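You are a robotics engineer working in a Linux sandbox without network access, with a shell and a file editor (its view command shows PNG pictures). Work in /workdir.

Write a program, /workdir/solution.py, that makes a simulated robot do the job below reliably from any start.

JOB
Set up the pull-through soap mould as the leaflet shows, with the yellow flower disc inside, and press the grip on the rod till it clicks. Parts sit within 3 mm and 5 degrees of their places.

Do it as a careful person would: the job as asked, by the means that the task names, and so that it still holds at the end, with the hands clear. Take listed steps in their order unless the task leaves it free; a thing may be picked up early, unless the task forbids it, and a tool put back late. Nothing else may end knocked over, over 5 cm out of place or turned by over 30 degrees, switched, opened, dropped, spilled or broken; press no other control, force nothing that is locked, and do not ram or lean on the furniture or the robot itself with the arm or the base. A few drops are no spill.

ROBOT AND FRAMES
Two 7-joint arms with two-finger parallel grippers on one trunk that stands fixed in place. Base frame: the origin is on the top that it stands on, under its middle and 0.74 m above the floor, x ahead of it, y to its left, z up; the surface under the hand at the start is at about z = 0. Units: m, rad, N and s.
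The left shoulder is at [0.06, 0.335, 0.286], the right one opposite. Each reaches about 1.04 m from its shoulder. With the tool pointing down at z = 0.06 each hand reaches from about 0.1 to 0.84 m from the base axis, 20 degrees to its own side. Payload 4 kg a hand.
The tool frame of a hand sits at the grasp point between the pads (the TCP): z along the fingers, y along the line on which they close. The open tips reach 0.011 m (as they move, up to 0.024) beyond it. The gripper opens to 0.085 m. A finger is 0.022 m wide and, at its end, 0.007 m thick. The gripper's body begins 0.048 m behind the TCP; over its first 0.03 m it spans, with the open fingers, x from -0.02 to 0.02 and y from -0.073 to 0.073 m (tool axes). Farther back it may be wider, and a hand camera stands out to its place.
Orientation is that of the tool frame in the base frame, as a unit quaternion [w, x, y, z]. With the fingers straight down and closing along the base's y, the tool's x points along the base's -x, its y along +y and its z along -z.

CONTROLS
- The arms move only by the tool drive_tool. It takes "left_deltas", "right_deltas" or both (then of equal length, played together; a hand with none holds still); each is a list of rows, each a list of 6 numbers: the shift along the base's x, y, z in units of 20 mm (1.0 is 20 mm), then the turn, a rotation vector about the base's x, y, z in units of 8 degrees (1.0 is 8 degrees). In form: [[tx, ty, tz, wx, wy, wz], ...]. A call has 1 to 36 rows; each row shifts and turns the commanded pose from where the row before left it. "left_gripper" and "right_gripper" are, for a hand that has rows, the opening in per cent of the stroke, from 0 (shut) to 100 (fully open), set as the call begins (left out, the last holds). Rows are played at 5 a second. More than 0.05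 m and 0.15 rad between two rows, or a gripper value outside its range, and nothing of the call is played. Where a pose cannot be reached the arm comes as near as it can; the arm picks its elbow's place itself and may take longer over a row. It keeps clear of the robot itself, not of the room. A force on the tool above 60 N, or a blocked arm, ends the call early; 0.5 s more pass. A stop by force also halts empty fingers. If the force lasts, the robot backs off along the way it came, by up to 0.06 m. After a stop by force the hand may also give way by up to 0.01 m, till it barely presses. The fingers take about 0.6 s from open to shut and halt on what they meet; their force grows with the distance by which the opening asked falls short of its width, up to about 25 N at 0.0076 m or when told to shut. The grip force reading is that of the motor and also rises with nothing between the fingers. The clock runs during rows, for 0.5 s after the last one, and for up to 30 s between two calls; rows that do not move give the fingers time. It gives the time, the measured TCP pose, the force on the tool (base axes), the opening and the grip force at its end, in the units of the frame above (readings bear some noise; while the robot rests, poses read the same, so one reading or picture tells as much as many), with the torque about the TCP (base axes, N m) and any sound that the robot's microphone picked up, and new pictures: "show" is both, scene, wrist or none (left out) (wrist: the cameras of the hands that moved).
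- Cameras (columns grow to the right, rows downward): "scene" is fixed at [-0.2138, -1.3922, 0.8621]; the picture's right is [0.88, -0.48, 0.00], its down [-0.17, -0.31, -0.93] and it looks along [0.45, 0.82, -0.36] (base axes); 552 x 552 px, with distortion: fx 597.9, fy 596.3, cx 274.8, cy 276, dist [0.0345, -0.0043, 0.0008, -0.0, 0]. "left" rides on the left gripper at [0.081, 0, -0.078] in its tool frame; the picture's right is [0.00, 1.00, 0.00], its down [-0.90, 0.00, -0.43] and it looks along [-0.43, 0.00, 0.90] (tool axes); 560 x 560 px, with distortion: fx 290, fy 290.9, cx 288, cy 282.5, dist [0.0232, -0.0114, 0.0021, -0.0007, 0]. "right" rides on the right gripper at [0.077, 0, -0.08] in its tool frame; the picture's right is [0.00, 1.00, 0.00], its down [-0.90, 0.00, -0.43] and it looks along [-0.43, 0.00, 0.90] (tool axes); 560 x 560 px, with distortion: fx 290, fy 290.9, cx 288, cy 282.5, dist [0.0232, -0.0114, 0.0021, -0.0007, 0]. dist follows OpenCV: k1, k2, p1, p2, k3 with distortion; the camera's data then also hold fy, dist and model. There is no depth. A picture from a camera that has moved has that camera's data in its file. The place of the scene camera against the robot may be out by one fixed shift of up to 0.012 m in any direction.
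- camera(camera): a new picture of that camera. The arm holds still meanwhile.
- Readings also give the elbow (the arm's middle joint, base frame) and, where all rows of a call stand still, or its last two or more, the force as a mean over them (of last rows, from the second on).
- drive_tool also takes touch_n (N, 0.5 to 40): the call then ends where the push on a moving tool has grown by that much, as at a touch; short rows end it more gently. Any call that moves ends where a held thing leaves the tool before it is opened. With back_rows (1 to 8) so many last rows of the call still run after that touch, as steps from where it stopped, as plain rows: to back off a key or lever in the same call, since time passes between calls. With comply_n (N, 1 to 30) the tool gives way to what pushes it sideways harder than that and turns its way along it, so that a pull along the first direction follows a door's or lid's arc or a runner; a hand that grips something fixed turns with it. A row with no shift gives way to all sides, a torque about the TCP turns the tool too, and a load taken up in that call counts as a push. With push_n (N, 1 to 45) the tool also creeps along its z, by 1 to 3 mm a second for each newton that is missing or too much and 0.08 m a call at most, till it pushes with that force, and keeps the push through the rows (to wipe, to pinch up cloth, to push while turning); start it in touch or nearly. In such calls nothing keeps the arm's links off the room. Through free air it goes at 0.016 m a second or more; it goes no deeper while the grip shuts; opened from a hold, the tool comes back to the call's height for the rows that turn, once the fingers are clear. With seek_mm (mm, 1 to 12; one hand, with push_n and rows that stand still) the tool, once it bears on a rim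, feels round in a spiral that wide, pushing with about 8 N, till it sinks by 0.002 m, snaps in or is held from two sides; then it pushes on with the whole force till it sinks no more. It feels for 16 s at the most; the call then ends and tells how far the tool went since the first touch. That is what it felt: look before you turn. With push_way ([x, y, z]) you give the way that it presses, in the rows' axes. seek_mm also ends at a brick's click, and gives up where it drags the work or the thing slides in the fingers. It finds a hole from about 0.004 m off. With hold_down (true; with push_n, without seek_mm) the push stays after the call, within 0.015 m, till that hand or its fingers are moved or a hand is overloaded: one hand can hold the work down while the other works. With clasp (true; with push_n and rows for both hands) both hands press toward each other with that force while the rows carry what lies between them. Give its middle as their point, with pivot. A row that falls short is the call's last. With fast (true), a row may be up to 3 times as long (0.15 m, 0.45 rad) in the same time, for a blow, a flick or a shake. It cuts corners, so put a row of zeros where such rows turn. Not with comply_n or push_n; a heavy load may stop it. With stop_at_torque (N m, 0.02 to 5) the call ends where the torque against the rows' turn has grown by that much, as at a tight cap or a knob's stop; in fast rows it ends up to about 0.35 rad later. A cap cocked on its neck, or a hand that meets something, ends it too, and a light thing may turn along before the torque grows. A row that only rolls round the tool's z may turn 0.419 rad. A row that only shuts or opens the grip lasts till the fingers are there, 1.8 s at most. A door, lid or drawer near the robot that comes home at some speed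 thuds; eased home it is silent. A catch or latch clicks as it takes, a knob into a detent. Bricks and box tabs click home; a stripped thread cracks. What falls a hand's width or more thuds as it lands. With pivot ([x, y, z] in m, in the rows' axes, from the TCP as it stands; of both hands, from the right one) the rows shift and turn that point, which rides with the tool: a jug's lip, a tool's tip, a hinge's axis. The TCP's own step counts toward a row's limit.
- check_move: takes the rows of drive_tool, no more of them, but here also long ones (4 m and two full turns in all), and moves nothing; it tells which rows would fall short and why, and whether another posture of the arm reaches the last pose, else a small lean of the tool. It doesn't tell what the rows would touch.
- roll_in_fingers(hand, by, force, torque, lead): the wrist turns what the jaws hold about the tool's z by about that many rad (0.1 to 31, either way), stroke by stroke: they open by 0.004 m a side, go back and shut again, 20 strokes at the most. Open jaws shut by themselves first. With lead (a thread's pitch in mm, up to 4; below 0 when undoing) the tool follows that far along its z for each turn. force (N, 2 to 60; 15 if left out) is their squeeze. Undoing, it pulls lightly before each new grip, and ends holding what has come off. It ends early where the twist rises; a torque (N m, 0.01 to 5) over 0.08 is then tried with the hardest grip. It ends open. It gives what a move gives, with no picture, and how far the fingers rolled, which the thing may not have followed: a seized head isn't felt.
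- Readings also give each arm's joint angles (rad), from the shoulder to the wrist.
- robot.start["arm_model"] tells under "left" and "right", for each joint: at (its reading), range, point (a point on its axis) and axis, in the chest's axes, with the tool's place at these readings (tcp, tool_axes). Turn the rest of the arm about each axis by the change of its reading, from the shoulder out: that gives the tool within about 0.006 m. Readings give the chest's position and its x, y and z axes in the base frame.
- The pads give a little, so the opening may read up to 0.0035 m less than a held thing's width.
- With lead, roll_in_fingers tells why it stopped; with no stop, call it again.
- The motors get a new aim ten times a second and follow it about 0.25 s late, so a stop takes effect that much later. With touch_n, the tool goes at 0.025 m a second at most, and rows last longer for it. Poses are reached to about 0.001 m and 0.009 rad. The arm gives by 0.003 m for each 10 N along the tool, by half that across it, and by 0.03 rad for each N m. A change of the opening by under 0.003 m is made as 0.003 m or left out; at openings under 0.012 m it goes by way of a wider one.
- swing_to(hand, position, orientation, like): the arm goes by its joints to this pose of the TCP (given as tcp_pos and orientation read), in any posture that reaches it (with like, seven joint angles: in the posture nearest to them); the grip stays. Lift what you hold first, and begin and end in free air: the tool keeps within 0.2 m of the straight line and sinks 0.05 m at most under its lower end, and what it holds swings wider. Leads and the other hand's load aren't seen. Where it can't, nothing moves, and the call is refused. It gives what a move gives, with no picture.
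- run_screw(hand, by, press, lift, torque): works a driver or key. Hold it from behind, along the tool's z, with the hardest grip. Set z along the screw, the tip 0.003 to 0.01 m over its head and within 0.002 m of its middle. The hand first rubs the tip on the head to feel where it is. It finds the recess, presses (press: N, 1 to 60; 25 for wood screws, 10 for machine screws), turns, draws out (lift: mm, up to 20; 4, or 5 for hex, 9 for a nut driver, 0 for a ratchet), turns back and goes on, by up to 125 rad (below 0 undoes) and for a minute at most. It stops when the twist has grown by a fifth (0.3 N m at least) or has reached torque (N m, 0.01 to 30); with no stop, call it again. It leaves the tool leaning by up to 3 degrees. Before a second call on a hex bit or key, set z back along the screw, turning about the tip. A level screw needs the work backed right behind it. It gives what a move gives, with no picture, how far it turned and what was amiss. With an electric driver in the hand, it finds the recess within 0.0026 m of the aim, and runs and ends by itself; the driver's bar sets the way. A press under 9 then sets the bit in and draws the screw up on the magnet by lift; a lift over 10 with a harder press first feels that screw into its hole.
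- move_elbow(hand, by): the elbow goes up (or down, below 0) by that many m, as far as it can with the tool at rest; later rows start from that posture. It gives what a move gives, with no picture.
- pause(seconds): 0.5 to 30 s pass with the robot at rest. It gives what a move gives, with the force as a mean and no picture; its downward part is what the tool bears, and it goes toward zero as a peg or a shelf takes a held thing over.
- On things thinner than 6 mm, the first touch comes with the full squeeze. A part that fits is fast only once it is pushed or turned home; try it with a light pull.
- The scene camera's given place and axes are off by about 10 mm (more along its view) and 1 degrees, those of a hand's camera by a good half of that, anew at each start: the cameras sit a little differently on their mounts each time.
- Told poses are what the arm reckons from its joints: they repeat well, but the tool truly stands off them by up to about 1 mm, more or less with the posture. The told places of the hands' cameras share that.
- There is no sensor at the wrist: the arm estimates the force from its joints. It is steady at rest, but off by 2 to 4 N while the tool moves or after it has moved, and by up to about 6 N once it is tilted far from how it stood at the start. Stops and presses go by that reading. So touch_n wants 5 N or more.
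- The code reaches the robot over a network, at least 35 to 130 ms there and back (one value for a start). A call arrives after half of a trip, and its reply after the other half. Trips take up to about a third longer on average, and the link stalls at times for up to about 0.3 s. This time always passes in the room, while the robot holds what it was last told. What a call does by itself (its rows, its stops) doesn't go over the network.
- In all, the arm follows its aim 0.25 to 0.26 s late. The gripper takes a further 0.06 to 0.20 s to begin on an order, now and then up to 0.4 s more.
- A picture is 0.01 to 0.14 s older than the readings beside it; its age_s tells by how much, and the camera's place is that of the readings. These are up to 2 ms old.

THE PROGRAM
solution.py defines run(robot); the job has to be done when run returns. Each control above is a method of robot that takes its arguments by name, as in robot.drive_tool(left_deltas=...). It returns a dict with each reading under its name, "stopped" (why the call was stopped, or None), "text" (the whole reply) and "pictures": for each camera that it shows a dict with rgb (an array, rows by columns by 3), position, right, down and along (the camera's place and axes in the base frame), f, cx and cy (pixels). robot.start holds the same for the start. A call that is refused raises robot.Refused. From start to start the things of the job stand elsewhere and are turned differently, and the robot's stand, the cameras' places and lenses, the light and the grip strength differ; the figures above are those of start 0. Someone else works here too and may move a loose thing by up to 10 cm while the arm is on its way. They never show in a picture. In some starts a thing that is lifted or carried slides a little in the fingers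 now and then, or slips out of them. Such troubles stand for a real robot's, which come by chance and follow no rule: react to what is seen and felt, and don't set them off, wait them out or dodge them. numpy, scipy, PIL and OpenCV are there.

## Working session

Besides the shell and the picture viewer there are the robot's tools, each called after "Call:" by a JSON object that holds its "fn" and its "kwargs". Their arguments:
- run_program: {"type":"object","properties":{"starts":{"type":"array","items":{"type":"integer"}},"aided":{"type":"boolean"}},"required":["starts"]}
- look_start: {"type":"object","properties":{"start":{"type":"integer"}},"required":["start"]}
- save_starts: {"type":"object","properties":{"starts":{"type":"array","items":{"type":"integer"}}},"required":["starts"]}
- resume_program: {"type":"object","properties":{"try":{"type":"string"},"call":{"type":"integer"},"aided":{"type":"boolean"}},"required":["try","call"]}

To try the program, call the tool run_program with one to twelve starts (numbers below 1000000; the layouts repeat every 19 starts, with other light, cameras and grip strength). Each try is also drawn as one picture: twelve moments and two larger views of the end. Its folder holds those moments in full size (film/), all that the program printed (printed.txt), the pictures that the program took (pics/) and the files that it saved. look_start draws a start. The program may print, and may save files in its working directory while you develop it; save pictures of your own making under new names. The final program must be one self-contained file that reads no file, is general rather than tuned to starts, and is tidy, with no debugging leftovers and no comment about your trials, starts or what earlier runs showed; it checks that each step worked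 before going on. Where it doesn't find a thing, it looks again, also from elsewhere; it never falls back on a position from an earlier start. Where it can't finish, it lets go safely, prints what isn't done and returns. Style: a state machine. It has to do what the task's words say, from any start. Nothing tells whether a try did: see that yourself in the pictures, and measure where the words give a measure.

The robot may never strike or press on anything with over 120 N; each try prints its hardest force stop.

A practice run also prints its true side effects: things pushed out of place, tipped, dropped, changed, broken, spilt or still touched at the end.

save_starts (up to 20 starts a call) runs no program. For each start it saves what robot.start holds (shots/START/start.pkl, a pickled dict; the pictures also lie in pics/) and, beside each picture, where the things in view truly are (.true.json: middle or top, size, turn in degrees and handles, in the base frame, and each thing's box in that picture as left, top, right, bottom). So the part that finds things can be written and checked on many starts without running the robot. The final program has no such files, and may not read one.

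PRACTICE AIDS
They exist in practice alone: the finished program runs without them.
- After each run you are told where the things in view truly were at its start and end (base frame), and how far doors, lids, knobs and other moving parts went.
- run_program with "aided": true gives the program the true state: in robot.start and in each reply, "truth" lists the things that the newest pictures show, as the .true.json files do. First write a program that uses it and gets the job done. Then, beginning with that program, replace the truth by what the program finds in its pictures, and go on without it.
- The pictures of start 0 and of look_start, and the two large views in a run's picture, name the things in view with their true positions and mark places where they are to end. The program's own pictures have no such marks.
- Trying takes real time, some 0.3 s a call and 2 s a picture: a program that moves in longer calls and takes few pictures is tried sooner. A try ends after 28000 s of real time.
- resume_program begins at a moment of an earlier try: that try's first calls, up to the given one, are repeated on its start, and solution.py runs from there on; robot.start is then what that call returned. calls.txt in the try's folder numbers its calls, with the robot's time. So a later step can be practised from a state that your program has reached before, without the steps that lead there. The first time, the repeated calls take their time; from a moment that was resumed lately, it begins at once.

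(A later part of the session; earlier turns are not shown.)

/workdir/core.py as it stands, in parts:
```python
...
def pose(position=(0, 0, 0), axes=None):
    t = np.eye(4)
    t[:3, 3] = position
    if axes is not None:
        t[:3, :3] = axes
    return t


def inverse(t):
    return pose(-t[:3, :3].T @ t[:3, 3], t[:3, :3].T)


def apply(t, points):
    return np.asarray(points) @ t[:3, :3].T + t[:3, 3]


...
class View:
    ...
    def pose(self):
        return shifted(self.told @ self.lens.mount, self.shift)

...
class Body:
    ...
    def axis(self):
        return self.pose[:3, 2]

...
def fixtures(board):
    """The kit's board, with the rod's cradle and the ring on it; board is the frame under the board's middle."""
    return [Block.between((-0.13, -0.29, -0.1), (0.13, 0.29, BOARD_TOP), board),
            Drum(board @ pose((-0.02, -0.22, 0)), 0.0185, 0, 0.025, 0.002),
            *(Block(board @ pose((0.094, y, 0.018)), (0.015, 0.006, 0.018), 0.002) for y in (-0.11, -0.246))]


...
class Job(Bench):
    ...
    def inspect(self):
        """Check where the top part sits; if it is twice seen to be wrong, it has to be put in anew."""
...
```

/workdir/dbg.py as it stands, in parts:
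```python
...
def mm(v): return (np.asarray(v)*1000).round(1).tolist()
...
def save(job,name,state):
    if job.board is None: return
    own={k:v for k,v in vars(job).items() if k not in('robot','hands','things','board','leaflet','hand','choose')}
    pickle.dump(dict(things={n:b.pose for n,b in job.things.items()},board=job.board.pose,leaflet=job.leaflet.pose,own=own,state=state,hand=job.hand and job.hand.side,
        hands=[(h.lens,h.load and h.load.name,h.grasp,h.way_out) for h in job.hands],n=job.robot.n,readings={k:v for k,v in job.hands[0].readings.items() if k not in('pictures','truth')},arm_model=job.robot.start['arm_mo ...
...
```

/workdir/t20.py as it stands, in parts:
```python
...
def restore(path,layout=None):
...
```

```bash
cd /workdir && cat src/b_shapes.py; cat t20.py; cat dbg.py
```

```text
# ----------------------------------------------------------------------------
# The things' shapes and colours
# ----------------------------------------------------------------------------

def box_entry(origin, rays, half):
    """The multiple of each ray at which it enters a box about zero; infinite where it misses."""
    a, b = (-half - origin) / (rays + 1e-12), (half - origin) / (rays + 1e-12)
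    enter, leave = np.minimum(a, b).max(axis=-1), np.maximum(a, b).min(axis=-1)
    return np.where((enter < leave) & (enter > 0), enter, np.inf)


class Shape:
    """A solid turned about z from outlines of (radius, height), and a plate between two corners; all in mm."""

    def __init__(self, *outlines, plate=None):
        rings = [np.array(o, float) * MM for o in outlines] or [np.zeros((0, 2))]
        self.a = np.vstack(rings)
        self.b = np.vstack([np.roll(r, -1, axis=0) for r in rings])
        self.plate = None if plate is None else np.array(plate) * MM
        self.skin = self.surface(0.015, 12)
        self.height, self.radius = self.skin[:, 2].max(), np.hypot(*self.skin[:, :2].T).max()

    def surface(self, pitch, spokes, inset=0.0):
        """Points on the outer walls and the plate, so many m inside them."""
        ring = np.array([heading(a) for a in np.arange(spokes) * 360 / spokes])
        points = [ring * (r - min(inset, r)) + z * UP for a, b in zip(self.a, self.b) if b[1] > a[1]
                  for r, z in np.linspace(a, b, int((b[1] - a[1]) / pitch) + 2)]
        if self.plate is not None:
            half = np.ptp(self.plate, axis=0) / 2
            points.append(box_points(pose(self.plate.mean(axis=0)), np.maximum(half - inset, 0), max(pitch, half.max() / 6)))
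        return np.vstack(points)

    def hit(self, origin, rays):
        """The least multiple of each ray from the origin that meets the solid."""
        (r0, z0), (r1, z1) = self.a.T, self.b.T
        dr, dz = r1 - r0, z1 - z0
        flat = np.abs(dz) < 1e-9
        slope = dr / np.where(flat, 1, dz)
        at_origin = r0 + slope * (origin[2] - z0)
        d = rays[:, :, None]
        a = d[:, 0] ** 2 + d[:, 1] ** 2 - (slope * d[:, 2]) ** 2
        b = origin[0] * d[:, 0] + origin[1] * d[:, 1] - at_origin * slope * d[:, 2]
        c = origin[0] ** 2 + origin[1] ** 2 - at_origin ** 2
        with np.errstate(invalid="ignore", divide="ignore"):
            root = np.sqrt(b * b - a * c)
            t = np.where(flat, (z0 - origin[2]) / d[:, 2], np.stack([(-b - root) / a, (-b + root) / a]))
            share = np.where(flat, (np.hypot(origin[0] + t * d[:, 0], origin[1] + t * d[:, 1]) - r0) / dr,
                             (origin[2] + t * d[:, 2] - z0) / dz)
        first = np.where((share >= 0) & (share <= 1) & (t > 0), t, np.inf).min(axis=(0, 2), initial=np.inf)
        if self.plate is not None:
            first = np.minimum(first, box_entry(origin - self.plate.mean(axis=0), rays, np.ptp(self.plate, axis=0) / 2))
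        return first

    def edges(self, eye, pitch):
        """Points and tangents of the creases and contours that an eye at this place sees."""
        points, tangents = [], []

        def line(u, v):
            n = int(norm(v - u) / pitch)
            points.append(u + (v - u) * ((np.arange(n) + 0.5) / max(n, 1))[:, None])
            tangents.append(np.tile(unit(v - u), (n, 1)))

        for (r, z), (r1, z1) in zip(self.a, self.b):
            if r > 0:
                t = np.linspace(0, 2 * np.pi, max(8, int(2 * np.pi * r / pitch)), endpoint=False)
                points.append(np.stack([r * np.cos(t), r * np.sin(t), np.full(len(t), z)], axis=1))
                tangents.append(np.stack([-np.sin(t), np.cos(t), 0 * t], axis=1))
            if z1 > z:
                cosine = (r + (r1 - r) / (z1 - z) * (eye[2] - z)) / max(np.hypot(*eye[:2]), 1e-9)
                for side in (-1, 1) if abs(cosine) < 1 else ():
                    out = heading(bearing(eye) + side * np.degrees(np.arccos(cosine)))
                    line(r * out + z * UP, r1 * out + z1 * UP)
        if self.plate is not None:
            for u, v in itertools.combinations(np.array(list(itertools.product(*self.plate.T))), 2):
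                if (u == v).sum() == 2:
                    line(u, v)
        points, tangents = np.vstack(points), np.vstack(tangents)
        distance = np.linalg.norm(points - eye, axis=1)
        seen = self.hit(eye, (points - eye) / distance[:, None]) > distance - 0.3 * MM
        return points[seen], tangents[seen]


DISC = Shape([(3.4, 0), (7.5, 0), (7.5, 17), (3.4, 17)], [(19.2, 0), (21.5, 0), (21.5, 3), (19.2, 3)])
SHAPES = {
    "foot": Shape([(0, 24), (42.3, 25), (42.3, 37), (30.6, 37), (29.5, 25), (0, 25)],
                  plate=[(-55, -55, 3), (55, 55, 25)]),
    "cap": Shape([(0, 0), (28.4, 0), (28.5, 28), (26.6, 28), (25.5, 7), (8.6, 7), (8.6, 3.5), (0, 3.5)]),
    "rod": Shape([(0, 0), (7.8, 0), (8, 4), (3, 4), (3, 183.7), (1.7, 186), (0, 186)]),
    "disc": DISC,
    "pipe": Shape([(22.5, 0), (24.9, 0), (24.9, 120), (22.5, 120)]),
    "collar": Shape([(26, 0), (28.7, 0), (28.7, 17), (11.7, 17), (10.4, 12), (26, 12)]),
    "spout": Shape([(7.5, 0), (9.6, 0), (10, 14), (15, 14), (15, 16.5), (13.2, 16.5), (28, 37.6), (28, 47),
                    (26, 47), (26, 38), (7.5, 16.5)]),
    "grip": Shape([(4.5, 0), (8, 0), (11, 12), (11, 21), (8, 25), (0, 25), (0, 15), (3.2, 15), (3.2, 2)]),
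    "star": DISC,
    "wheel": DISC,
    "board": Shape(plate=[(-130, -290, 8.6), (130, 290, 9)]),
    "leaflet": Shape(plate=[(0, -210, 0), (0.4, 210, 325)]),
}
BOARD_TOP = 0.009
LEAFLET_SLOPE = 35.5

# Each colour is a stretch in (log red/green, log blue/green), with its width and its range of log brightness.
COLOURS = {
    "foot": ((0.36, -0.23), (0.65, -0.6), 0.05, (3, 6)),
    "cap": ((0.62, -0.1), (1.3, -0.3), 0.1, (2, 6)),
    "disc": ((0.14, -0.65), (0.27, -1.9), 0.09, (3, 6)),
    "pipe": ((0.0, -0.05), (0.06, -0.14), 0.04, (3.4, 6)),
    "collar": ((-0.01, 0.01), (-0.06, -0.02), 0.03, (2, 4.65)),
    "spout": ((-0.5, -0.1), (-1.3, -0.1), 0.09, (2, 6)),
    "grip": ((0.22, -0.16), (0.28, -0.27), 0.03, (3, 4.55)),
    "star": ((-0.28, 0.2), (-0.9, 0.6), 0.09, (3, 6)),
    "wheel": ((0.08, 0.25), (0.4, 0.8), 0.09, (3, 6)),
    "board": ((-0.235, -0.1), (-0.205, -0.1), 0.04, (3.5, 6)),
    "leaflet": ((0.0, -0.04), (0.04, -0.08), 0.04, (4.5, 6)),
}
from mock import *
import dbg
def restore(path,layout=None):
    d=pickle.load(open(path,'rb')); L=int(path.split('start')[1].split('/')[0])%19
    job=Dry(L); job.robot.start['arm_model']=d['arm_model']
    for h in job.hands: h.kinematics=job.robot.k[h.side]=Kinematics(job.robot.start,h.side)
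    for s in SIDES: job.robot.q[s]=np.array(d['readings'][s+'_joint angles']); job.robot.o[s]=d['readings'][s+'_opening']
    job.hands[0].readings.update(job.robot.reply())
    job.things={n:Body(n,p) for n,p in d['things'].items()}; job.board=Body('board',d['board']); job.leaflet=Body('leaflet',d['leaflet'])
    for h,(l,n,g,w) in zip(job.hands,d['hands']): h.lens=l; h.load=job.things.get(n); h.grasp=g; h.way_out=w
    vars(job).update(d['own']); job.hand=d['hand'] and job.hands[SIDES.index(d['hand'])]
    return job,d['state']
if __name__=='__main__':
    job,st=restore('runs/024_start7/s0511.pkl'); print(st, job.name, job.hand.side)
    hand,part,body,foot=job.hand,job.part,job.things[job.name],job.foot
    print('left',job.hands[0].pose[:3,3],job.hands[0].posture,job.hands[0].kinematics.links(job.hands[0].posture[None])[1][0,7])
    print('right',hand.pose[:3,3],hand.posture)
    opening,height,force=part.press
    home = pose(body.at(height), foot.pose[:3, :3]) @ pose(UP * fingertip(opening), leaning(0, 0))
    runs = lifted(home @ TURNS, (0.09, 0.045, 0.009))
    hand.set_fingers(0)
    for other in (True,False):
        obstacles = job.obstacles(hand, [foot] + [job.things[name] for name in job.stack],other_arm=other)
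        space = Space(hand.kinematics, obstacles, hand.points(pitch=0.012)); o=space.options(runs); print(other,len(o),o[:2])
# development hooks: overlays and state dumps
import sys; sys.path.insert(0,'/workdir')
import core
from core import *
from spy import Spy
from dv import draw,NAMES
import pickle,time,functools
np.set_printoptions(suppress=True,linewidth=200)
N=[0]
def mm(v): return (np.asarray(v)*1000).round(1).tolist()
def hook(robot,pics=True,dump=False):
    def report(tag,job,bodies,before,views):
        N[0]+=1
        s='  %s%d #%d'%(tag,N[0],robot.n)
        for b,p in zip(bodies,before):
            t=next((t for n,t in robot.truth.items() if NAMES.get(n)==b.name),None)
            s+=' | %s d%s %.1f° t%.1f s%.2f/%d'%(b.name,mm(b.middle-apply(p,UP*b.shape.height/2)),angle(b.axis,p[:3,2]),b.tilt,b.support,b.seen)
            if t: s+=' err%s T%d'%(mm(b.middle-t['centre']),t['tilt'])
        print(s.replace(', ',' '))
        if pics and tag=='fit':
            c=bodies[0].at(0.01) if len(bodies)<2 or bodies[0].name!='foot' else bodies[1].at(bodies[1].shape.height*.7)
            for i,v in enumerate(views):
                im=draw(v,list(bodies),float(np.clip(norm(v.pose[:3,3]-c)*12,1.0,3)),c,others=list(job.things.values()))
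                cv2.imwrite('fit%03d_%d.jpg'%(N[0],i),im)
            if dump: pickle.dump(dict(views=[light(v) for v in views],names=[b.name for b in bodies],before=before,things={n:b.pose for n,b in job.things.items()},truth=dict(robot.truth)),open('fit%03d.pkl'%N[0],'wb'))
    orig=Job.refit
    def refit(self,bodies,views,*a,**k):
        before=[b.pose.copy() for b in bodies]; r=orig(self,bodies,views,*a,**k); report('fit',self,bodies,before,views); return r
    Job.refit=refit
    fa=core.fit_among
    def fit_among(body,trials,views,others):
        fa(body,trials,views,others); report('among',None,[body],[trials[0]],views)
    core.fit_among=fit_among
    t0=time.time()
    for st in STATES:
        def wrap(f):
            @functools.wraps(f)
            def g(self):
                save(self,'s%04d'%robot.n,f.__name__)
                print('== %s %s %s #%d t%.0f real %.0f'%(f.__name__,self.name,self.hand and self.hand.side,robot.n,self.hands[0].readings['t'],time.time()-t0))
                return f(self)
            return g
        if hasattr(Job,st): setattr(Job,st,wrap(getattr(Job,st)))
STATES='orient search level_foot fetch carry aim seat press inspect recover finish give_up set_aside'.split()
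def light(v):
    v=copy.copy(v); v.image=v.image.astype(np.uint8); v.likenesses={}; v.tint=v.brightness=v.grid=None; v.lens=copy.copy(v.lens); return v
def heavy(v):
    v.image=v.image.astype(np.float32); logs=np.log(cv2.GaussianBlur(v.image,(0,0),0.8)+8)
    v.tint,v.brightness=logs[...,::2]-logs[...,1:2],logs.mean(axis=2); v.grid=np.mgrid[2:560:4,2:560:4][::-1].reshape(2,-1).T; return v
def save(job,name,state):
    if job.board is None: return
    own={k:v for k,v in vars(job).items() if k not in('robot','hands','things','board','leaflet','hand','choose')}
    pickle.dump(dict(things={n:b.pose for n,b in job.things.items()},board=job.board.pose,leaflet=job.leaflet.pose,own=own,state=state,hand=job.hand and job.hand.side,
        hands=[(h.lens,h.load and h.load.name,h.grasp,h.way_out) for h in job.hands],n=job.robot.n,readings={k:v for k,v in job.hands[0].readings.items() if k not in('pictures','truth')},arm_model=job.robot.start['arm_model']),open(name+'.pkl','wb'))
def load(robot,path):
    d=pickle.load(open(path,'rb')); robot.start.setdefault('arm_model',d['arm_model']); job=Job(robot); robot.n=d['n']
    job.things={n:Body(n,p) for n,p in d['things'].items()}; job.board=Body('board',d['board']); job.leaflet=Body('leaflet',d['leaflet'])
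    for h,(l,n,g,w) in zip(job.hands,d['hands']): h.lens=l; h.load=job.things.get(n); h.grasp=g; h.way_out=w
    vars(job).update(d['own']); job.hand=d['hand'] and job.hands[SIDES.index(d['hand'])]
    return job,getattr(job,d['state'])
def quiet(f):
    # keeps the log in a file so that the tool's reply stays short
    def g(robot):
        out=sys.stdout
        with open('log.txt','w',buffering=1) as sys.stdout:
            try: f(robot)
            finally: sys.stdout=out
        L=open('log.txt').read().split('\n'); print('\n'.join(l[:150] for l in L if l and not l.startswith((' ','==','RESULT'))))
    return g
```

```bash
cd /workdir && export OMP_NUM_THREADS=1 OPENBLAS_NUM_THREADS=1 && cat > t33.py <<'EOF'
from t20 import *
for n in (342,352,363,373):
    job,st=restore('runs/029_start63/s%04d.pkl'%n)
    g=job.things['grip']; print(n,st,mm(g.place),g.axis.round(2),round(g.tilt,1),mm(g.middle), mm(apply(inverse(job.board.pose),g.middle)))
print([ (mm(b.pose[:3,3]) if hasattr(b,'pose') else None) for b in fixtures(job.board.pose)])
import inspect; print(inspect.getsource(fixtures))
EOF
python3 t33.py; ls runs/029_start63/pics | sed -n '130,220p' | tr '\n' ' '
```

```text
314_left.png 316_left.json 316_left.png 324_right.json 324_right.png 330_right.json 330_right.png 331_left.json 331_left.png 339_right.json 339_right.png 345_right.json 345_right.png 346_left.json 346_left.png 358_left.json 358_left.png 361_left.json 361_left.png 368_right.json 368_right.png 370_right.json 370_right.png 372_right.json 372_right.png 382_right.json 382_right.png 385_right.json 385_right.png 387_right.json 387_right.png 393_right.json 393_right.png 395_right.json 395_right.png 397_right.json 397_right.png 405_right.json 405_right.png 407_right.json 407_right.png 409_right.json 409_right.png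 416_right.json 416_right.png 418_right.json 418_right.png 420_right.json 420_right.png 426_right.json 426_right.png 428_right.json 428_right.png 431_right.json 431_right.png 437_right.json 437_right.png 439_right.json 439_right.png 441_right.json 441_right.png 447_right.json 447_right.png 450_right.json 450_right.png 454_right.json 454_right.png 460_right.json 460_right.png 463_right.json 463_right.png 466_right.json 466_right.png 472_right.json 472_right.png 478_right.json 478_right.png 480_right.json 480_right.png Traceback (most recent call last):
  File "/workdir/t33.py", line 4, in <module>
    g=job.things['grip']; print(n,st,mm(g.place),g.axis.round(2),round(g.tilt,1),mm(g.middle), mm(apply(inverse(job.board.pose),g.middle)))
      ~~~~~~~~~~^^^^^^^^
KeyError: 'grip'
```

```bash
cd /workdir && export OMP_NUM_THREADS=1 OPENBLAS_NUM_THREADS=1 && cat > t33.py <<'EOF'
from t20 import *
import glob
for p in sorted(glob.glob('runs/029_start63/s03[4-9]*.pkl')):
    job,st=restore(p)
    if st!='fetch': continue
    g=job.things['grip']; print(p,st,mm(g.place),g.axis.round(2),round(g.tilt,1),mm(g.middle), mm(apply(inverse(job.board.pose),g.middle)))
import inspect; print(inspect.getsource(fixtures))
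EOF
python3 t33.py; python3 -c "
from PIL import Image
ims=[Image.open('/workdir/runs/029_start63/pics/%s.png'%n) for n in ('368_right','370_right','372_right')]
W=Image.new('RGB',(1680,560))
for i,m in enumerate(ims): W.paste(m,(560*i,0))
W.save('/workdir/v/g63.png')"
```

```text
def fixtures(board):
    """The kit's board, with the rod's cradle and the ring on it; board is the frame under the board's middle."""
    return [Block.between((-0.13, -0.29, -0.1), (0.13, 0.29, BOARD_TOP), board),
            Drum(board @ pose((-0.02, -0.22, 0)), 0.0185, 0, 0.025, 0.002),
            *(Block(board @ pose((0.094, y, 0.018)), (0.015, 0.006, 0.018), 0.002) for y in (-0.11, -0.246))]
```

View /workdir/v/g63.png

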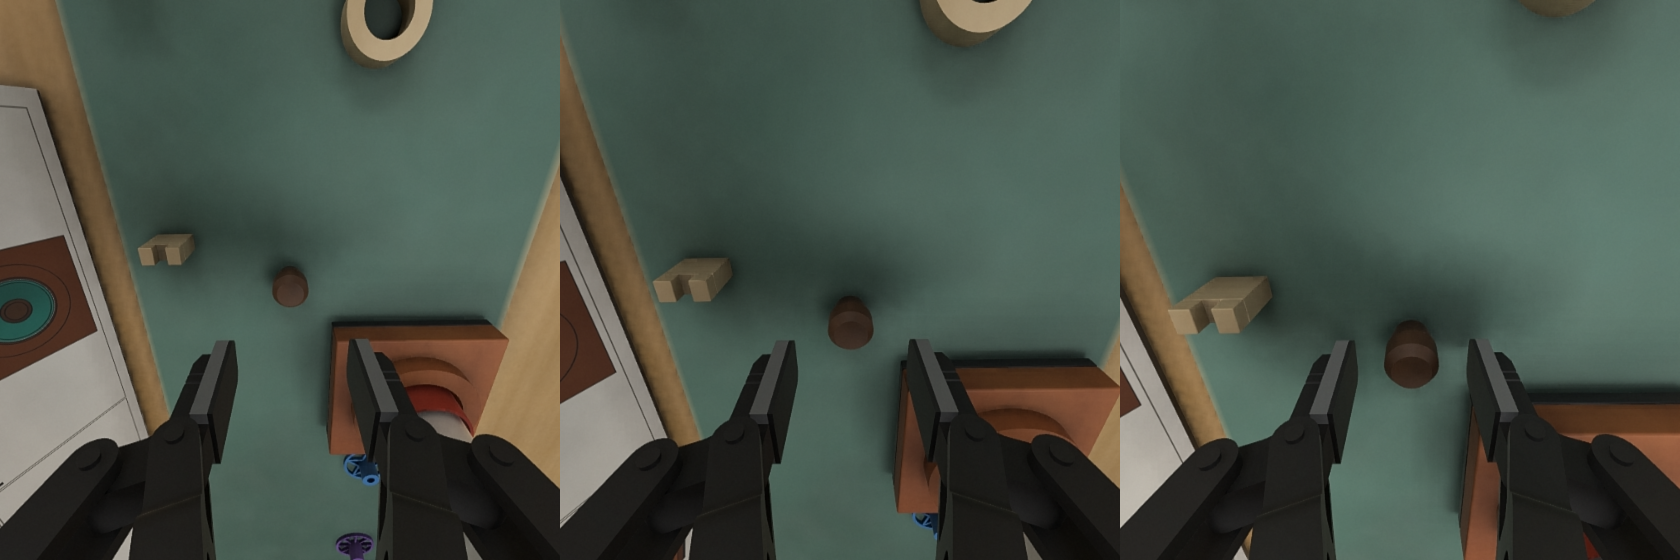

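```bash
cd /workdir && python3 -c "
from PIL import Image
ims=[Image.open('/workdir/runs/029_start63/pics/%s.png'%n) for n in ('393_right','395_right','397_right')]
W=Image.new('RGB',(1680,560))
for i,m in enumerate(ims): W.paste(m,(560*i,0))
W.save('/workdir/v/g63.png')"
```

```text
(no output)
```

View /workdir/v/g63.png

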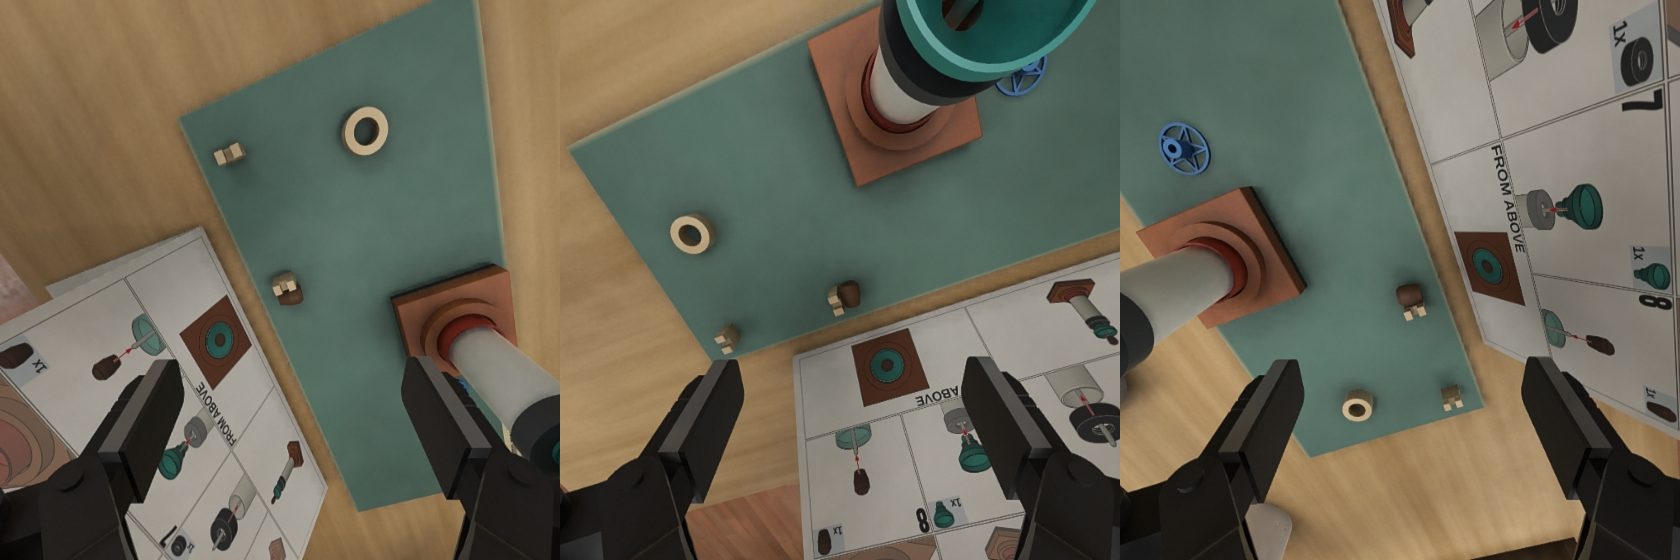

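```bash
cd /workdir && echo 75; sed -n 133,160p runs/029_start75/log.txt | cut -c1-230; echo 83; sed -n 143,168p runs/029_start83/log.txt | cut -c1-230; echo 86; sed -n 34,60p runs/029_start86/log.txt | cut -c1-230; cat spy.py
```

```text
75
== fetch spout right #279 t558 real 638
  fit59 #282 | spout d[-0.2 0.7 0.0] 0.1° t0.1 s0.68/315 err[-0.0 -0.4 -0.5] T0
  fit60 #284 | spout d[-0.3 0.2 0.0] 0.1° t0.1 s0.67/393 err[-0.3 -0.2 -0.4] T0
  fit61 #286 | spout d[0.1 -0.1 0.0] 0.1° t0.1 s0.67/465 err[-0.2 -0.3 -0.4] T0
== carry spout right #289 t579 real 655
== aim spout right #291 t586 real 661
  among62 #298 | spout d[0.3 -1.3 1.4] 0.2° t0.3 s0.57/799 err[-0.2 -0.7 1.0] T0
  among63 #298 | rod d[2.6 -0.1 -0.9] 2.0° t2.0 s0.66/102 err[1.9 -0.4 -1.2] T0
  fit64 #298 | spout d[-0.4 0.1 0.8] 0.3° t0.3 s0.52/338 err[-0.6 -0.7 1.8] T0 | rod d[0.4 0.1 0.1] 0.2° t2.3 s0.65/104 err[2.3 -0.3 -1.2] T0
   #303 drive_tool stopped in row 2 (right hand): the force on the tool changed by as much as was asked; the commanded pose now lies on the row's line, as far along as the tool got
aim (spout): the spout caught on its way down
== recover spout right #303 t605 real 684
== carry spout right #310 t617 real 695
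== aim spout right #311 t622 real 699
  among65 #318 | spout d[-0.6 0.2 0.1] 1.5° t1.8 s0.46/864 err[-0.8 -0.6 0.3] T3
  among66 #318 | rod d[0.3 -0.0 0.2] 0.1° t0.1 s0.67/104 err[-0.4 -0.3 -0.2] T0
  fit67 #318 | spout d[0.1 -0.2 -0.3] 0.8° t2.3 s0.46/411 err[-0.7 -0.7 0.0] T3 | rod d[0.0 -0.0 -0.0] 0.0° t0.1 s0.67/104 err[-0.4 -0.4 -0.2] T0
  among68 #333 | spout d[0.5 -0.3 0.3] 0.7° t0.8 s0.58/871 err[-0.1 -0.6 0.6] T1
  fit69 #333 | collar d[0.2 -0.6 0.1] 0.1° t0.0 s0.63/271 err[-0.1 -0.7 0.5] T0
  fit70 #333 | spout d[-0.1 0.1 -0.3] 0.4° t1.3 s0.51/426 err[-0.2 -0.5 0.3] T1 | collar d[0.1 -0.1 -0.0] 0.0° t0.1 s0.61/271 err[0.0 -0.7 0.5] T0
== seat spout right #337 t662 real 742
   touch False proud 0.9 [-1.2 -0.5  6.3]
== inspect spout right #341 t668 real 749
  fit71 #348 | foot d[0.4 0.2 0.1] 0.1° t0.1 s0.53/630 err[-0.4 -0.2 -0.8] T0
  among72 #348 | rod d[0.2 0.3 0.5] 0.3° t0.3 s0.62/66 err[-0.2 0.1 0.2] T0
  among73 #348 | spout d[0.8 1.5 0.1] 0.5° t0.4 s0.61/492 err[0.5 0.1 0.6] T0
  fit74 #348 | foot d[-0.1 -0.5 -0.1] 0.0° t0.1 s0.53/633 err[-0.5 -0.6 -1.0] T0 | spout d[-0.2 -0.1 -0.4] 0.1° t0.4 s0.60/490 err[0.3 0.1 0.2] T0 | rod d[-0.1 -0.1 -0.1] 0.1° t0.2 s0.61/64 err[-0.3 -0.0 0.1] T0
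RESULT spout [ 0.9  1.7 -0.1] 0.4
83
== fetch grip left #295 t632 real 719
  fit68 #301 | grip d[-0.6 0.1 -0.0] 0.0° t0.0 s0.50/100 err[-0.6 0.4 -0.6] T0
  fit69 #303 | grip d[-0.0 -0.2 -0.0] 0.0° t0.1 s0.43/124 err[-0.7 0.2 -0.6] T0
  fit70 #305 | grip d[-0.1 0.2 0.0] 0.0° t0.1 s0.43/144 err[-0.8 0.4 -0.6] T0
== carry grip right #308 t662 real 742
== aim grip right #311 t668 real 748
  among71 #316 | grip d[0.4 0.2 0.2] 0.3° t0.4 s0.44/201 err[-1.0 1.0 -0.1] T0
  among72 #316 | rod d[0.0 0.7 0.5] 0.4° t0.4 s0.64/74 err[0.1 -0.2 0.0] T0
  fit73 #316 | grip d[0.1 -0.2 -0.1] 0.2° t0.6 s0.26/77 err[-0.9 0.8 -0.2] T0 | rod d[-0.0 -0.2 -0.2] 0.1° t0.3 s0.62/74 err[0.1 -0.4 -0.2] T0
aim (grip): the grip cannot be made out in the hand
== recover grip right #316 t685 real 765
== carry grip right #321 t692 real 771
== aim grip right #322 t693 real 772
  among74 #327 | grip d[0.4 -0.1 0.5] 0.4° t0.5 s0.42/201 err[-1.0 0.7 0.1] T0
  among75 #327 | rod d[0.2 0.7 0.6] 0.5° t0.5 s0.67/74 err[0.3 -0.2 0.2] T0
  fit76 #327 | grip d[-0.1 0.1 -0.3] 0.5° t1.0 s0.26/78 err[-1.1 0.8 -0.2] T0 | rod d[-0.2 -0.1 -0.3] 0.1° t0.5 s0.64/74 err[0.2 -0.3 -0.1] T0
aim (grip): the grip cannot be made out in the hand
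== recover grip right #327 t707 real 787
== carry grip right #332 t714 real 793
== aim grip right #333 t715 real 794
  among77 #340 | grip d[0.5 -0.2 0.4] 0.3° t0.4 s0.50/207 err[-0.8 0.6 0.2] T0
  among78 #340 | rod d[0.3 0.4 0.2] 0.3° t0.3 s0.58/74 err[0.3 -0.5 -0.2] T0
  fit79 #340 | grip d[0.1 0.0 0.0] 1.5° t1.9 s0.41/80 err[-0.7 0.6 0.2] T0 | rod d[-0.1 -0.0 -0.1] 0.0° t0.3 s0.58/74 err[0.3 -0.5 -0.3] T0
== seat grip right #344 t738 real 816
   touch False proud 0.8 [0.3 1.6 5.9]
== press grip right #348 t744 real 824
86
== fetch rod right #67 t140 real 232
  fit10 #70 | rod d[-1.2 -0.1 -0.1] 0.1° t89.7 s0.72/238 err[-1.1 -1.2 0.5] T90
  fit11 #72 | rod d[0.1 -0.4 -0.1] 0.1° t89.8 s0.77/266 err[-1.0 -1.7 0.4] T90
  fit12 #74 | rod d[-0.2 -0.1 -0.2] 0.1° t89.9 s0.73/267 err[-1.2 -1.7 0.2] T90
== carry rod right #77 t156 real 246
   !! refused swing_to it found no way there; nothing moved [0.39 0.04 0.21]
== aim rod right #80 t168 real 258
  among13 #87 | rod d[0.5 -1.6 0.5] 0.2° t0.2 s0.57/352 err[-0.6 -0.8 3.2] T0
  fit14 #87 | cap d[0.1 -1.0 -0.7] 0.3° t0.7 s0.61/296 err[-0.9 -1.3 -0.1] T0
  fit15 #87 | rod d[-0.4 -0.2 0.5] 0.3° t0.3 s0.53/199 err[-1.0 -1.0 3.7] T0 | cap d[-0.1 0.1 0.2] 0.0° t0.7 s0.50/296 err[-1.0 -1.2 0.1] T0
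== seat rod right #91 t187 real 279
   #92 drive_tool stopped in row 7 (right hand): the force on the tool changed by as much as was asked; the commanded pose now lies on the row's line, as far along as the tool got
   touch True proud 3.1 [-3.3  0.7  0.1]
seat (rod): the rod caught on the cap
== recover rod right #92 t190 real 282
== carry rod right #97 t200 real 294
== aim rod right #98 t202 real 295
  among16 #104 | rod d[0.3 -1.8 -4.4] 0.1° t0.1 s0.58/345 err[-0.5 -3.2 -1.2] T0
  fit17 #104 | cap d[-0.1 0.2 -0.3] 0.3° t0.8 s0.67/334 err[-1.0 -1.0 -0.2] T0
  fit18 #104 | rod d[-0.3 0.8 0.6] 0.2° t0.3 s0.45/207 err[-0.7 -2.5 -0.6] T0 | cap d[0.1 -0.3 -0.0] 0.1° t0.9 s0.54/334 err[-1.0 -1.3 -0.2] T0
== seat rod right #108 t221 real 318
   touch False proud -0.7 [-3.   0.8 -0.7]
== inspect rod right #112 t228 real 325
  fit19 #119 | foot d[0.0 0.5 -0.5] 0.1° t0.1 s0.58/594 err[-1.2 0.8 -0.2] T0
  among20 #119 | rod d[0.2 -0.3 0.8] 0.2° t0.1 s0.78/294 err[-1.2 -0.4 1.1] T0
  fit21 #119 | foot d[0.1 -0.3 0.3] 0.1° t0.2 s0.56/597 err[-1.2 0.4 0.1] T0 | rod d[0.1 0.5 -0.3] 0.0° t0.2 s0.77/294 err[-1.1 0.1 0.8] T0
RESULT rod [0.1 0.5 0.3] 0.2
# development wrapper: logs calls, keeps pictures with their state
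import sys; sys.path.insert(0,'/workdir')
import core,pickle,time,numpy as np
class Spy:
    def __init__(s,robot,verbose=False):
        s._r=robot; s.start=robot.start; s.Refused=robot.Refused; s.n=0; s.verbose=verbose; s.truth={}; s.note(robot.start)
    def note(s,o):
        for t in o.get('truth') or []:
            if t['centre'][2]<0.55: s.truth[t['name']]=t
    def __getattr__(s,name):
        f=getattr(s._r,name)
        def g(**k):
            try: o=f(**k)
            except s.Refused as e:
                print('   !! refused',name,e,np.round(k.get('position',0),2)); raise
            s.n+=1; s.note(o)
            extra=[l for l in o['text'].split('\n') if not l.startswith(('t:','left_','right_','chest','head pan','left joints','right joints','picture','truth','stops so far'))]
            if 'heard' in o['text']: extra.append(str([(a,o[a]) for a in o if 'hear' in a or 'sound' in a]))
            if name!='camera' and (extra or s.verbose): print('   #%d %s'%(s.n,name),' | '.join(extra)[:400])
            return o
        return g
```

```bash
cd /workdir && echo 78; sed -n 28,64p runs/029_start78/log.txt | cut -c1-200; echo 81; sed -n 68,95p runs/029_start81/log.txt | cut -c1-200; ls runs/029_start58 | grep -v "^fit\|^s0"; ls runs/029_start58/pics | head
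```

```text
78
RESULT cap [-0.1  0.6 -0.2] 0.6
== fetch rod right #66 t157 real 240
  fit10 #69 | rod d[-0.7 -0.4 -0.0] 0.1° t89.7 s0.66/262 err[0.8 -0.8 0.3] T90
  fit11 #71 | rod d[-0.1 -0.3 -0.0] 0.0° t89.7 s0.68/292 err[0.8 -1.0 0.3] T90
  fit12 #73 | rod d[-0.1 -0.6 -0.1] 0.1° t89.8 s0.68/263 err[0.6 -1.7 0.2] T90
== carry rod right #76 t174 real 254
   #77 swing_to stopped (right hand): the held thing left the tool; the commanded pose is now the measured one
carry (rod): the rod slipped out of the fingers
== recover rod right #77 t179 real 260
== search rod right #81 t184 real 264
== fetch rod right #87 t205 real 282
  fit13 #90 | rod d[0.3 -0.1 -0.1] 0.1° t88.0 s0.45/221 err[-0.8 0.4 -0.1] T92
  fit14 #92 | rod d[1.0 -0.5 0.0] 0.2° t87.9 s0.43/246 err[0.2 -0.2 -0.1] T92
  fit15 #94 | rod d[0.9 -0.2 0.0] 0.1° t87.9 s0.39/258 err[1.1 -0.4 -0.1] T92
== set_aside rod right #97 t226 real 301
   #98 swing_to heard: thud | stopped (right hand): the held thing left the tool; the commanded pose is now the measured one | [('heard', 'thud')]
set_aside (rod): the rod slipped out of the fingers
== recover rod right #98 t231 real 309
== search rod right #102 t237 real 313
== fetch rod right #108 t265 real 336
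  fit16 #111 | rod d[-0.9 -0.0 -0.1] 0.1° t98.9 s0.39/267 err[-0.9 1.4 -0.4] T99
  fit17 #113 | rod d[0.8 -1.0 0.2] 0.1° t98.8 s0.45/301 err[-0.2 0.4 -0.3] T99
  fit18 #115 | rod d[0.2 -0.6 -0.2] 0.2° t99.0 s0.58/290 err[0.0 -0.2 -0.5] T99
== carry rod right #118 t287 real 352
   !! refused swing_to it found no way there; nothing moved [0.27 0.16 0.23]
== aim rod right #121 t298 real 363
  among19 #127 | rod d[-0.1 -0.8 -0.6] 0.4° t0.1 s0.65/432 err[0.5 -0.0 0.6] T0
  fit20 #127 | cap d[-0.3 -0.8 -0.5] 0.3° t0.8 s0.70/307 err[-0.1 -0.4 0.1] T0
  fit21 #127 | rod d[-0.2 -0.2 -0.0] 0.2° t0.3 s0.62/242 err[0.3 -0.2 0.6] T0 | cap d[0.2 0.7 0.2] 0.0° t0.8 s0.61/306 err[0.1 0.3 0.3] T0
== seat rod right #131 t315 real 383
   touch False proud -0.5 [2.1 0.  1.1]
== inspect rod right #135 t322 real 389
  fit22 #140 | foot d[-0.1 0.6 -0.3] 0.1° t0.1 s0.61/569 err[0.1 0.5 -0.0] T0
  among23 #140 | rod d[1.1 0.2 0.8] 0.0° t0.1 s0.74/320 err[1.0 -0.4 1.3] T0
  fit24 #140 | foot d[-0.1 -0.3 0.2] 0.1° t0.1 s0.61/570 err[-0.0 0.2 0.1] T0 | rod d[-0.4 0.2 -0.2] 0.0° t0.1 s0.73/320 err[0.6 -0.3 1.0] T0
RESULT rod [0.9 0.7 0.4] 0.1
== fetch disc right #140 t341 real 402
81
RESULT disc [ 0.8  0.2 -0. ] 0.1
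== fetch pipe left #149 t318 real 403
  fit29 #156 | pipe d[0.1 -3.2 -0.0] 0.3° t0.1 s0.72/254 err[-0.7 -1.2 0.8] T0
  fit30 #158 | pipe d[0.0 -0.4 -0.0] 0.0° t0.1 s0.68/331 err[-0.7 -1.6 0.8] T0
  fit31 #160 | pipe d[-0.2 0.2 -0.0] 0.0° t0.2 s0.66/399 err[-0.9 -1.4 0.8] T0
== carry pipe right #163 t347 real 424
   !! refused swing_to it found no way there; nothing moved [0.32 0.27 0.25]
   #164 swing_to stopped (right hand): the held thing left the tool; the commanded pose is now the measured one
carry (pipe): the pipe slipped out of the fingers
== recover pipe right #164 t349 real 426
== search pipe right #168 t353 real 429
== fetch pipe right #177 t378 real 445
  fit32 #183 | pipe d[1.7 -1.2 -0.0] 0.2° t0.0 s0.68/253 err[0.4 -2.0 1.8] T0
  fit33 #185 | pipe d[-0.0 -0.1 -0.0] 0.0° t0.1 s0.68/332 err[0.4 -2.1 1.7] T0
  fit34 #187 | pipe d[-0.1 -0.1 -0.0] 0.0° t0.1 s0.62/394 err[0.3 -2.2 1.7] T0
== carry pipe right #190 t402 real 465
== aim pipe right #193 t408 real 471
  among35 #200 | pipe d[-0.8 1.9 -0.8] 0.6° t0.9 s0.43/718 err[-0.3 0.4 1.5] T1
  among36 #200 | rod d[0.7 1.0 0.4] 0.4° t0.4 s0.69/263 err[-2.1 0.9 0.1] T0
  fit37 #200 | pipe d[-0.6 -0.1 -0.2] 0.2° t0.8 s0.34/305 err[-0.9 0.3 1.3] T1 | rod d[0.0 -0.1 -0.0] 0.0° t0.4 s0.65/265 err[-2.1 0.8 0.0] T0
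  among38 #212 | pipe d[0.9 -0.3 0.7] 0.4° t0.5 s0.42/682 err[0.2 -0.5 1.4] T0
  fit39 #212 | cap d[0.9 -0.1 0.5] 0.2° t0.1 s0.53/251 err[-0.8 -1.1 0.6] T0
  fit40 #212 | pipe d[-0.2 0.5 -0.4] 0.6° t0.9 s0.36/282 err[-0.0 -0.0 1.0] T0 | cap d[0.3 0.6 0.1] 0.1° t0.1 s0.44/250 err[-0.5 -0.5 0.7] T0
== seat pipe right #216 t456 real 525
   #217 drive_tool stopped in row 7 (right hand): the force on the tool changed by as much as was asked; the commanded pose now lies on the row's line, as far along as the tool got
   touch True proud 1.8 [-0.8  0.7  2.8]
   step [0.  0.  1.8] [ 0.   0.  -1.5] [-0.2 -0.3  2.3] 0.05
   step [0.1 0.  1.8] [-0.1 -0.1 -3. ] [-0.3 -0.8  6.7] 0.05
calls.txt
film
film.png
log.txt
pics
printed.txt
solution.py
000_left.json
000_left.png
000_right.json
000_right.png
000_scene.json
000_scene.png
006_left.json
006_left.png
009_left.json
009_left.png
```

```bash
cd /workdir && sed -n 1,50p runs/029_start58/log.txt | cut -c1-230; sed -n 30,62p runs/029_start58/calls.txt | cut -c1-200
```

```text
== orient None None #0 t0 real 0
== level_foot cap None #21 t40 real 112
  fit1 #26 | foot d[-0.3 1.2 0.0] 0.1° t2.7 s0.67/574 err[-0.1 -1.2 -0.2] T2
  fit2 #28 | foot d[-0.3 0.3 0.0] 0.0° t2.7 s0.57/636 err[-0.4 -0.9 -0.2] T2
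  fit3 #30 | foot d[-0.9 -0.1 0.0] 0.4° t2.7 s0.47/689 err[-1.4 -1.0 -0.2] T2
  fit4 #42 | foot d[1.1 0.6 -2.3] 0.7° t0.2 s0.65/1217 err[-0.3 -0.5 1.0] T0
== fetch cap left #42 t105 real 168
  fit5 #45 | cap d[2.3 2.6 0.0] 0.0° t0.1 s0.28/329 err[-7.0 -1.2 0.1] T0
  fit6 #47 | cap d[2.3 1.1 -0.0] 0.0° t0.1 s0.30/401 err[-4.7 -0.1 0.1] T0
  fit7 #49 | cap d[0.4 -0.0 -0.0] 0.0° t0.1 s0.29/464 err[-4.3 -0.1 0.1] T0
== carry cap left #52 t121 real 185
== aim cap left #53 t123 real 188
  among8 #60 | cap d[-0.3 -3.5 -0.1] 0.5° t0.1 s0.53/755 err[0.2 -1.2 -0.2] T0
  fit9 #60 | foot d[0.2 -0.8 -0.5] 0.1° t0.2 s0.63/879 err[-0.1 -1.2 0.5] T0
  fit10 #60 | cap d[0.1 0.2 0.5] 0.2° t0.3 s0.67/309 err[0.3 -1.0 0.4] T0 | foot d[-0.1 0.3 -0.1] 0.2° t0.0 s0.58/885 err[-0.1 -1.0 0.4] T0
== seat cap left #64 t143 real 214
   touch False proud 0.1 [-0.5  0.9  9.7]
   step [ 0.1 -0.1 -0.1] [-0.1  0.1 -1.3] [-0.5  2.6  3.3] 0.0568
   step [ 0.1  0.  -0.2] [-0.3  0.6 -2.7] [-0.9  2.   6.4] 0.0568
   step [ 0.1 -0.1 -0.2] [-0.6  1.1 -4.2] [-1.1  2.1  8.2] 0.0568
   step [ 0.1  0.  -0.4] [-0.9  1.5 -5.5] [-1.6  1.7 12.5] 0.0568
   step [ 0.  -0.1 -1.2] [-1.2  2.  -6.2] [-0.5  2.3 12.8] 0.0568
   step [ 0.  -0.6 -2.3] [-1.3  3.  -6.6] [-0.5  0.7 13.4] 0.0568
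   step [ 0.  -0.2 -3. ] [-1.4  3.4 -7.4] [ 0.  -0.7 13. ] 0.0568
   step [-0.2 -0.4 -4.9] [-1.2  3.6 -7. ] [ 0.3 -0.5 13.7] 0.0568
   step [-0.1 -0.4 -4.9] [-1.1  3.9 -8.5] [-1.7  0.  17.6] 0.0568
   step [-0.1 -0.3 -4.9] [ -1.3   4.2 -10. ] [-1.6 -1.2 20. ] 0.0568
   step [-0.1 -0.3 -4.9] [ -1.5   4.3 -11.5] [-0.4  0.  24.1] 0.0568
   eased [-0.1 -0.4 -4.9] [-0.6 -0.2 -0.2]
== inspect cap left #80 t159 real 254
  fit11 #86 | foot d[-0.1 0.5 -0.1] 0.1° t0.1 s0.56/890 err[-0.2 -0.4 0.3] T0
  among12 #86 | cap d[0.5 -0.2 -0.5] 0.4° t0.3 s0.58/497 err[0.3 0.3 0.3] T0
  fit13 #86 | foot d[-0.1 0.1 0.0] 0.0° t0.1 s0.57/896 err[-0.3 -0.4 0.3] T0 | cap d[-0.1 -0.0 0.0] 0.1° t0.4 s0.58/499 err[0.1 0.2 0.3] T0
RESULT cap [ 0.3 -0.5 -0.5] 0.5
== search cap left #86 t178 real 268
== search cap left #96 t202 real 286
== search cap left #103 t224 real 305
== search cap left #114 t255 real 326
== fetch rod left #121 t275 real 340
  fit14 #126 | rod d[-0.9 0.4 -0.0] 0.1° t89.2 s0.60/262 err[0.5 -1.0 0.8] T90
  fit15 #128 | rod d[-0.5 -0.2 0.1] 0.1° t89.2 s0.63/292 err[-0.0 -1.2 0.9] T90
  fit16 #130 | rod d[0.1 -0.1 -0.3] 0.2° t89.4 s0.69/268 err[0.0 -1.3 0.6] T90
== carry rod left #133 t296 real 360
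== aim rod left #136 t306 real 370
  among17 #144 | rod d[-0.4 0.3 -0.9] 0.9° t1.1 s0.60/373 err[-0.5 0.6 0.1] T1
  fit18 #144 | cap d[0.0 0.2 -0.1] 0.4° t0.5 s0.69/306 err[0.2 0.4 0.3] T0
  fit19 #144 | rod d[-0.6 0.6 0.1] 1.0° t0.9 s0.61/237 err[-1.1 1.2 0.2] T1 | cap d[-0.0 -0.1 0.0] 0.2° t0.4 s0.60/306 err[0.2 0.4 0.3] T0
== seat rod left #148 t324 real 392
   touch False proud -0.7 [0.6 0.9 2.7]
== inspect rod left #152 t331 real 399
30 82.0 s camera
31 82.8 s drive_tool
32 84.2 s drive_tool
33 85.3 s drive_tool
34 87.9 s drive_tool
35 89.2 s drive_tool
36 91.5 s drive_tool
37 93.4 s drive_tool
38 95.0 s drive_tool
39 99.1 s swing_to
40 99.2 s camera
41 104.7 s swing_to
42 104.7 s camera
43 109.2 s drive_tool
44 111.8 s swing_to
45 111.8 s camera
46 114.0 s drive_tool
47 114.1 s camera
48 115.8 s drive_tool
49 115.8 s camera
50 116.6 s drive_tool
51 118.5 s drive_tool
52 120.6 s drive_tool
53 123.2 s swing_to
54 127.2 s swing_to
55 129.7 s swing_to
56 129.8 s camera
57 136.2 s swing_to
58 138.6 s swing_to
59 138.7 s camera
60 138.8 s camera
61 141.0 s drive_tool
62 141.8 s drive_tool
```

```bash
cd /workdir && python3 -c "
from PIL import Image
ims=[Image.open('/workdir/runs/029_start75/fit064_%d.jpg'%n) for n in (0,1)]+[Image.open('/workdir/runs/029_start83/fit073_%d.jpg'%n) for n in (0,1)]
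w,h=ims[0].size
W=Image.new('RGB',(2*w,2*h))
for i,m in enumerate(ims): W.paste(m,(w*(i%2),h*(i//2)))
W.save('/workdir/v/a.png'); print(W.size)"
```

```text
(1120, 1120)
```

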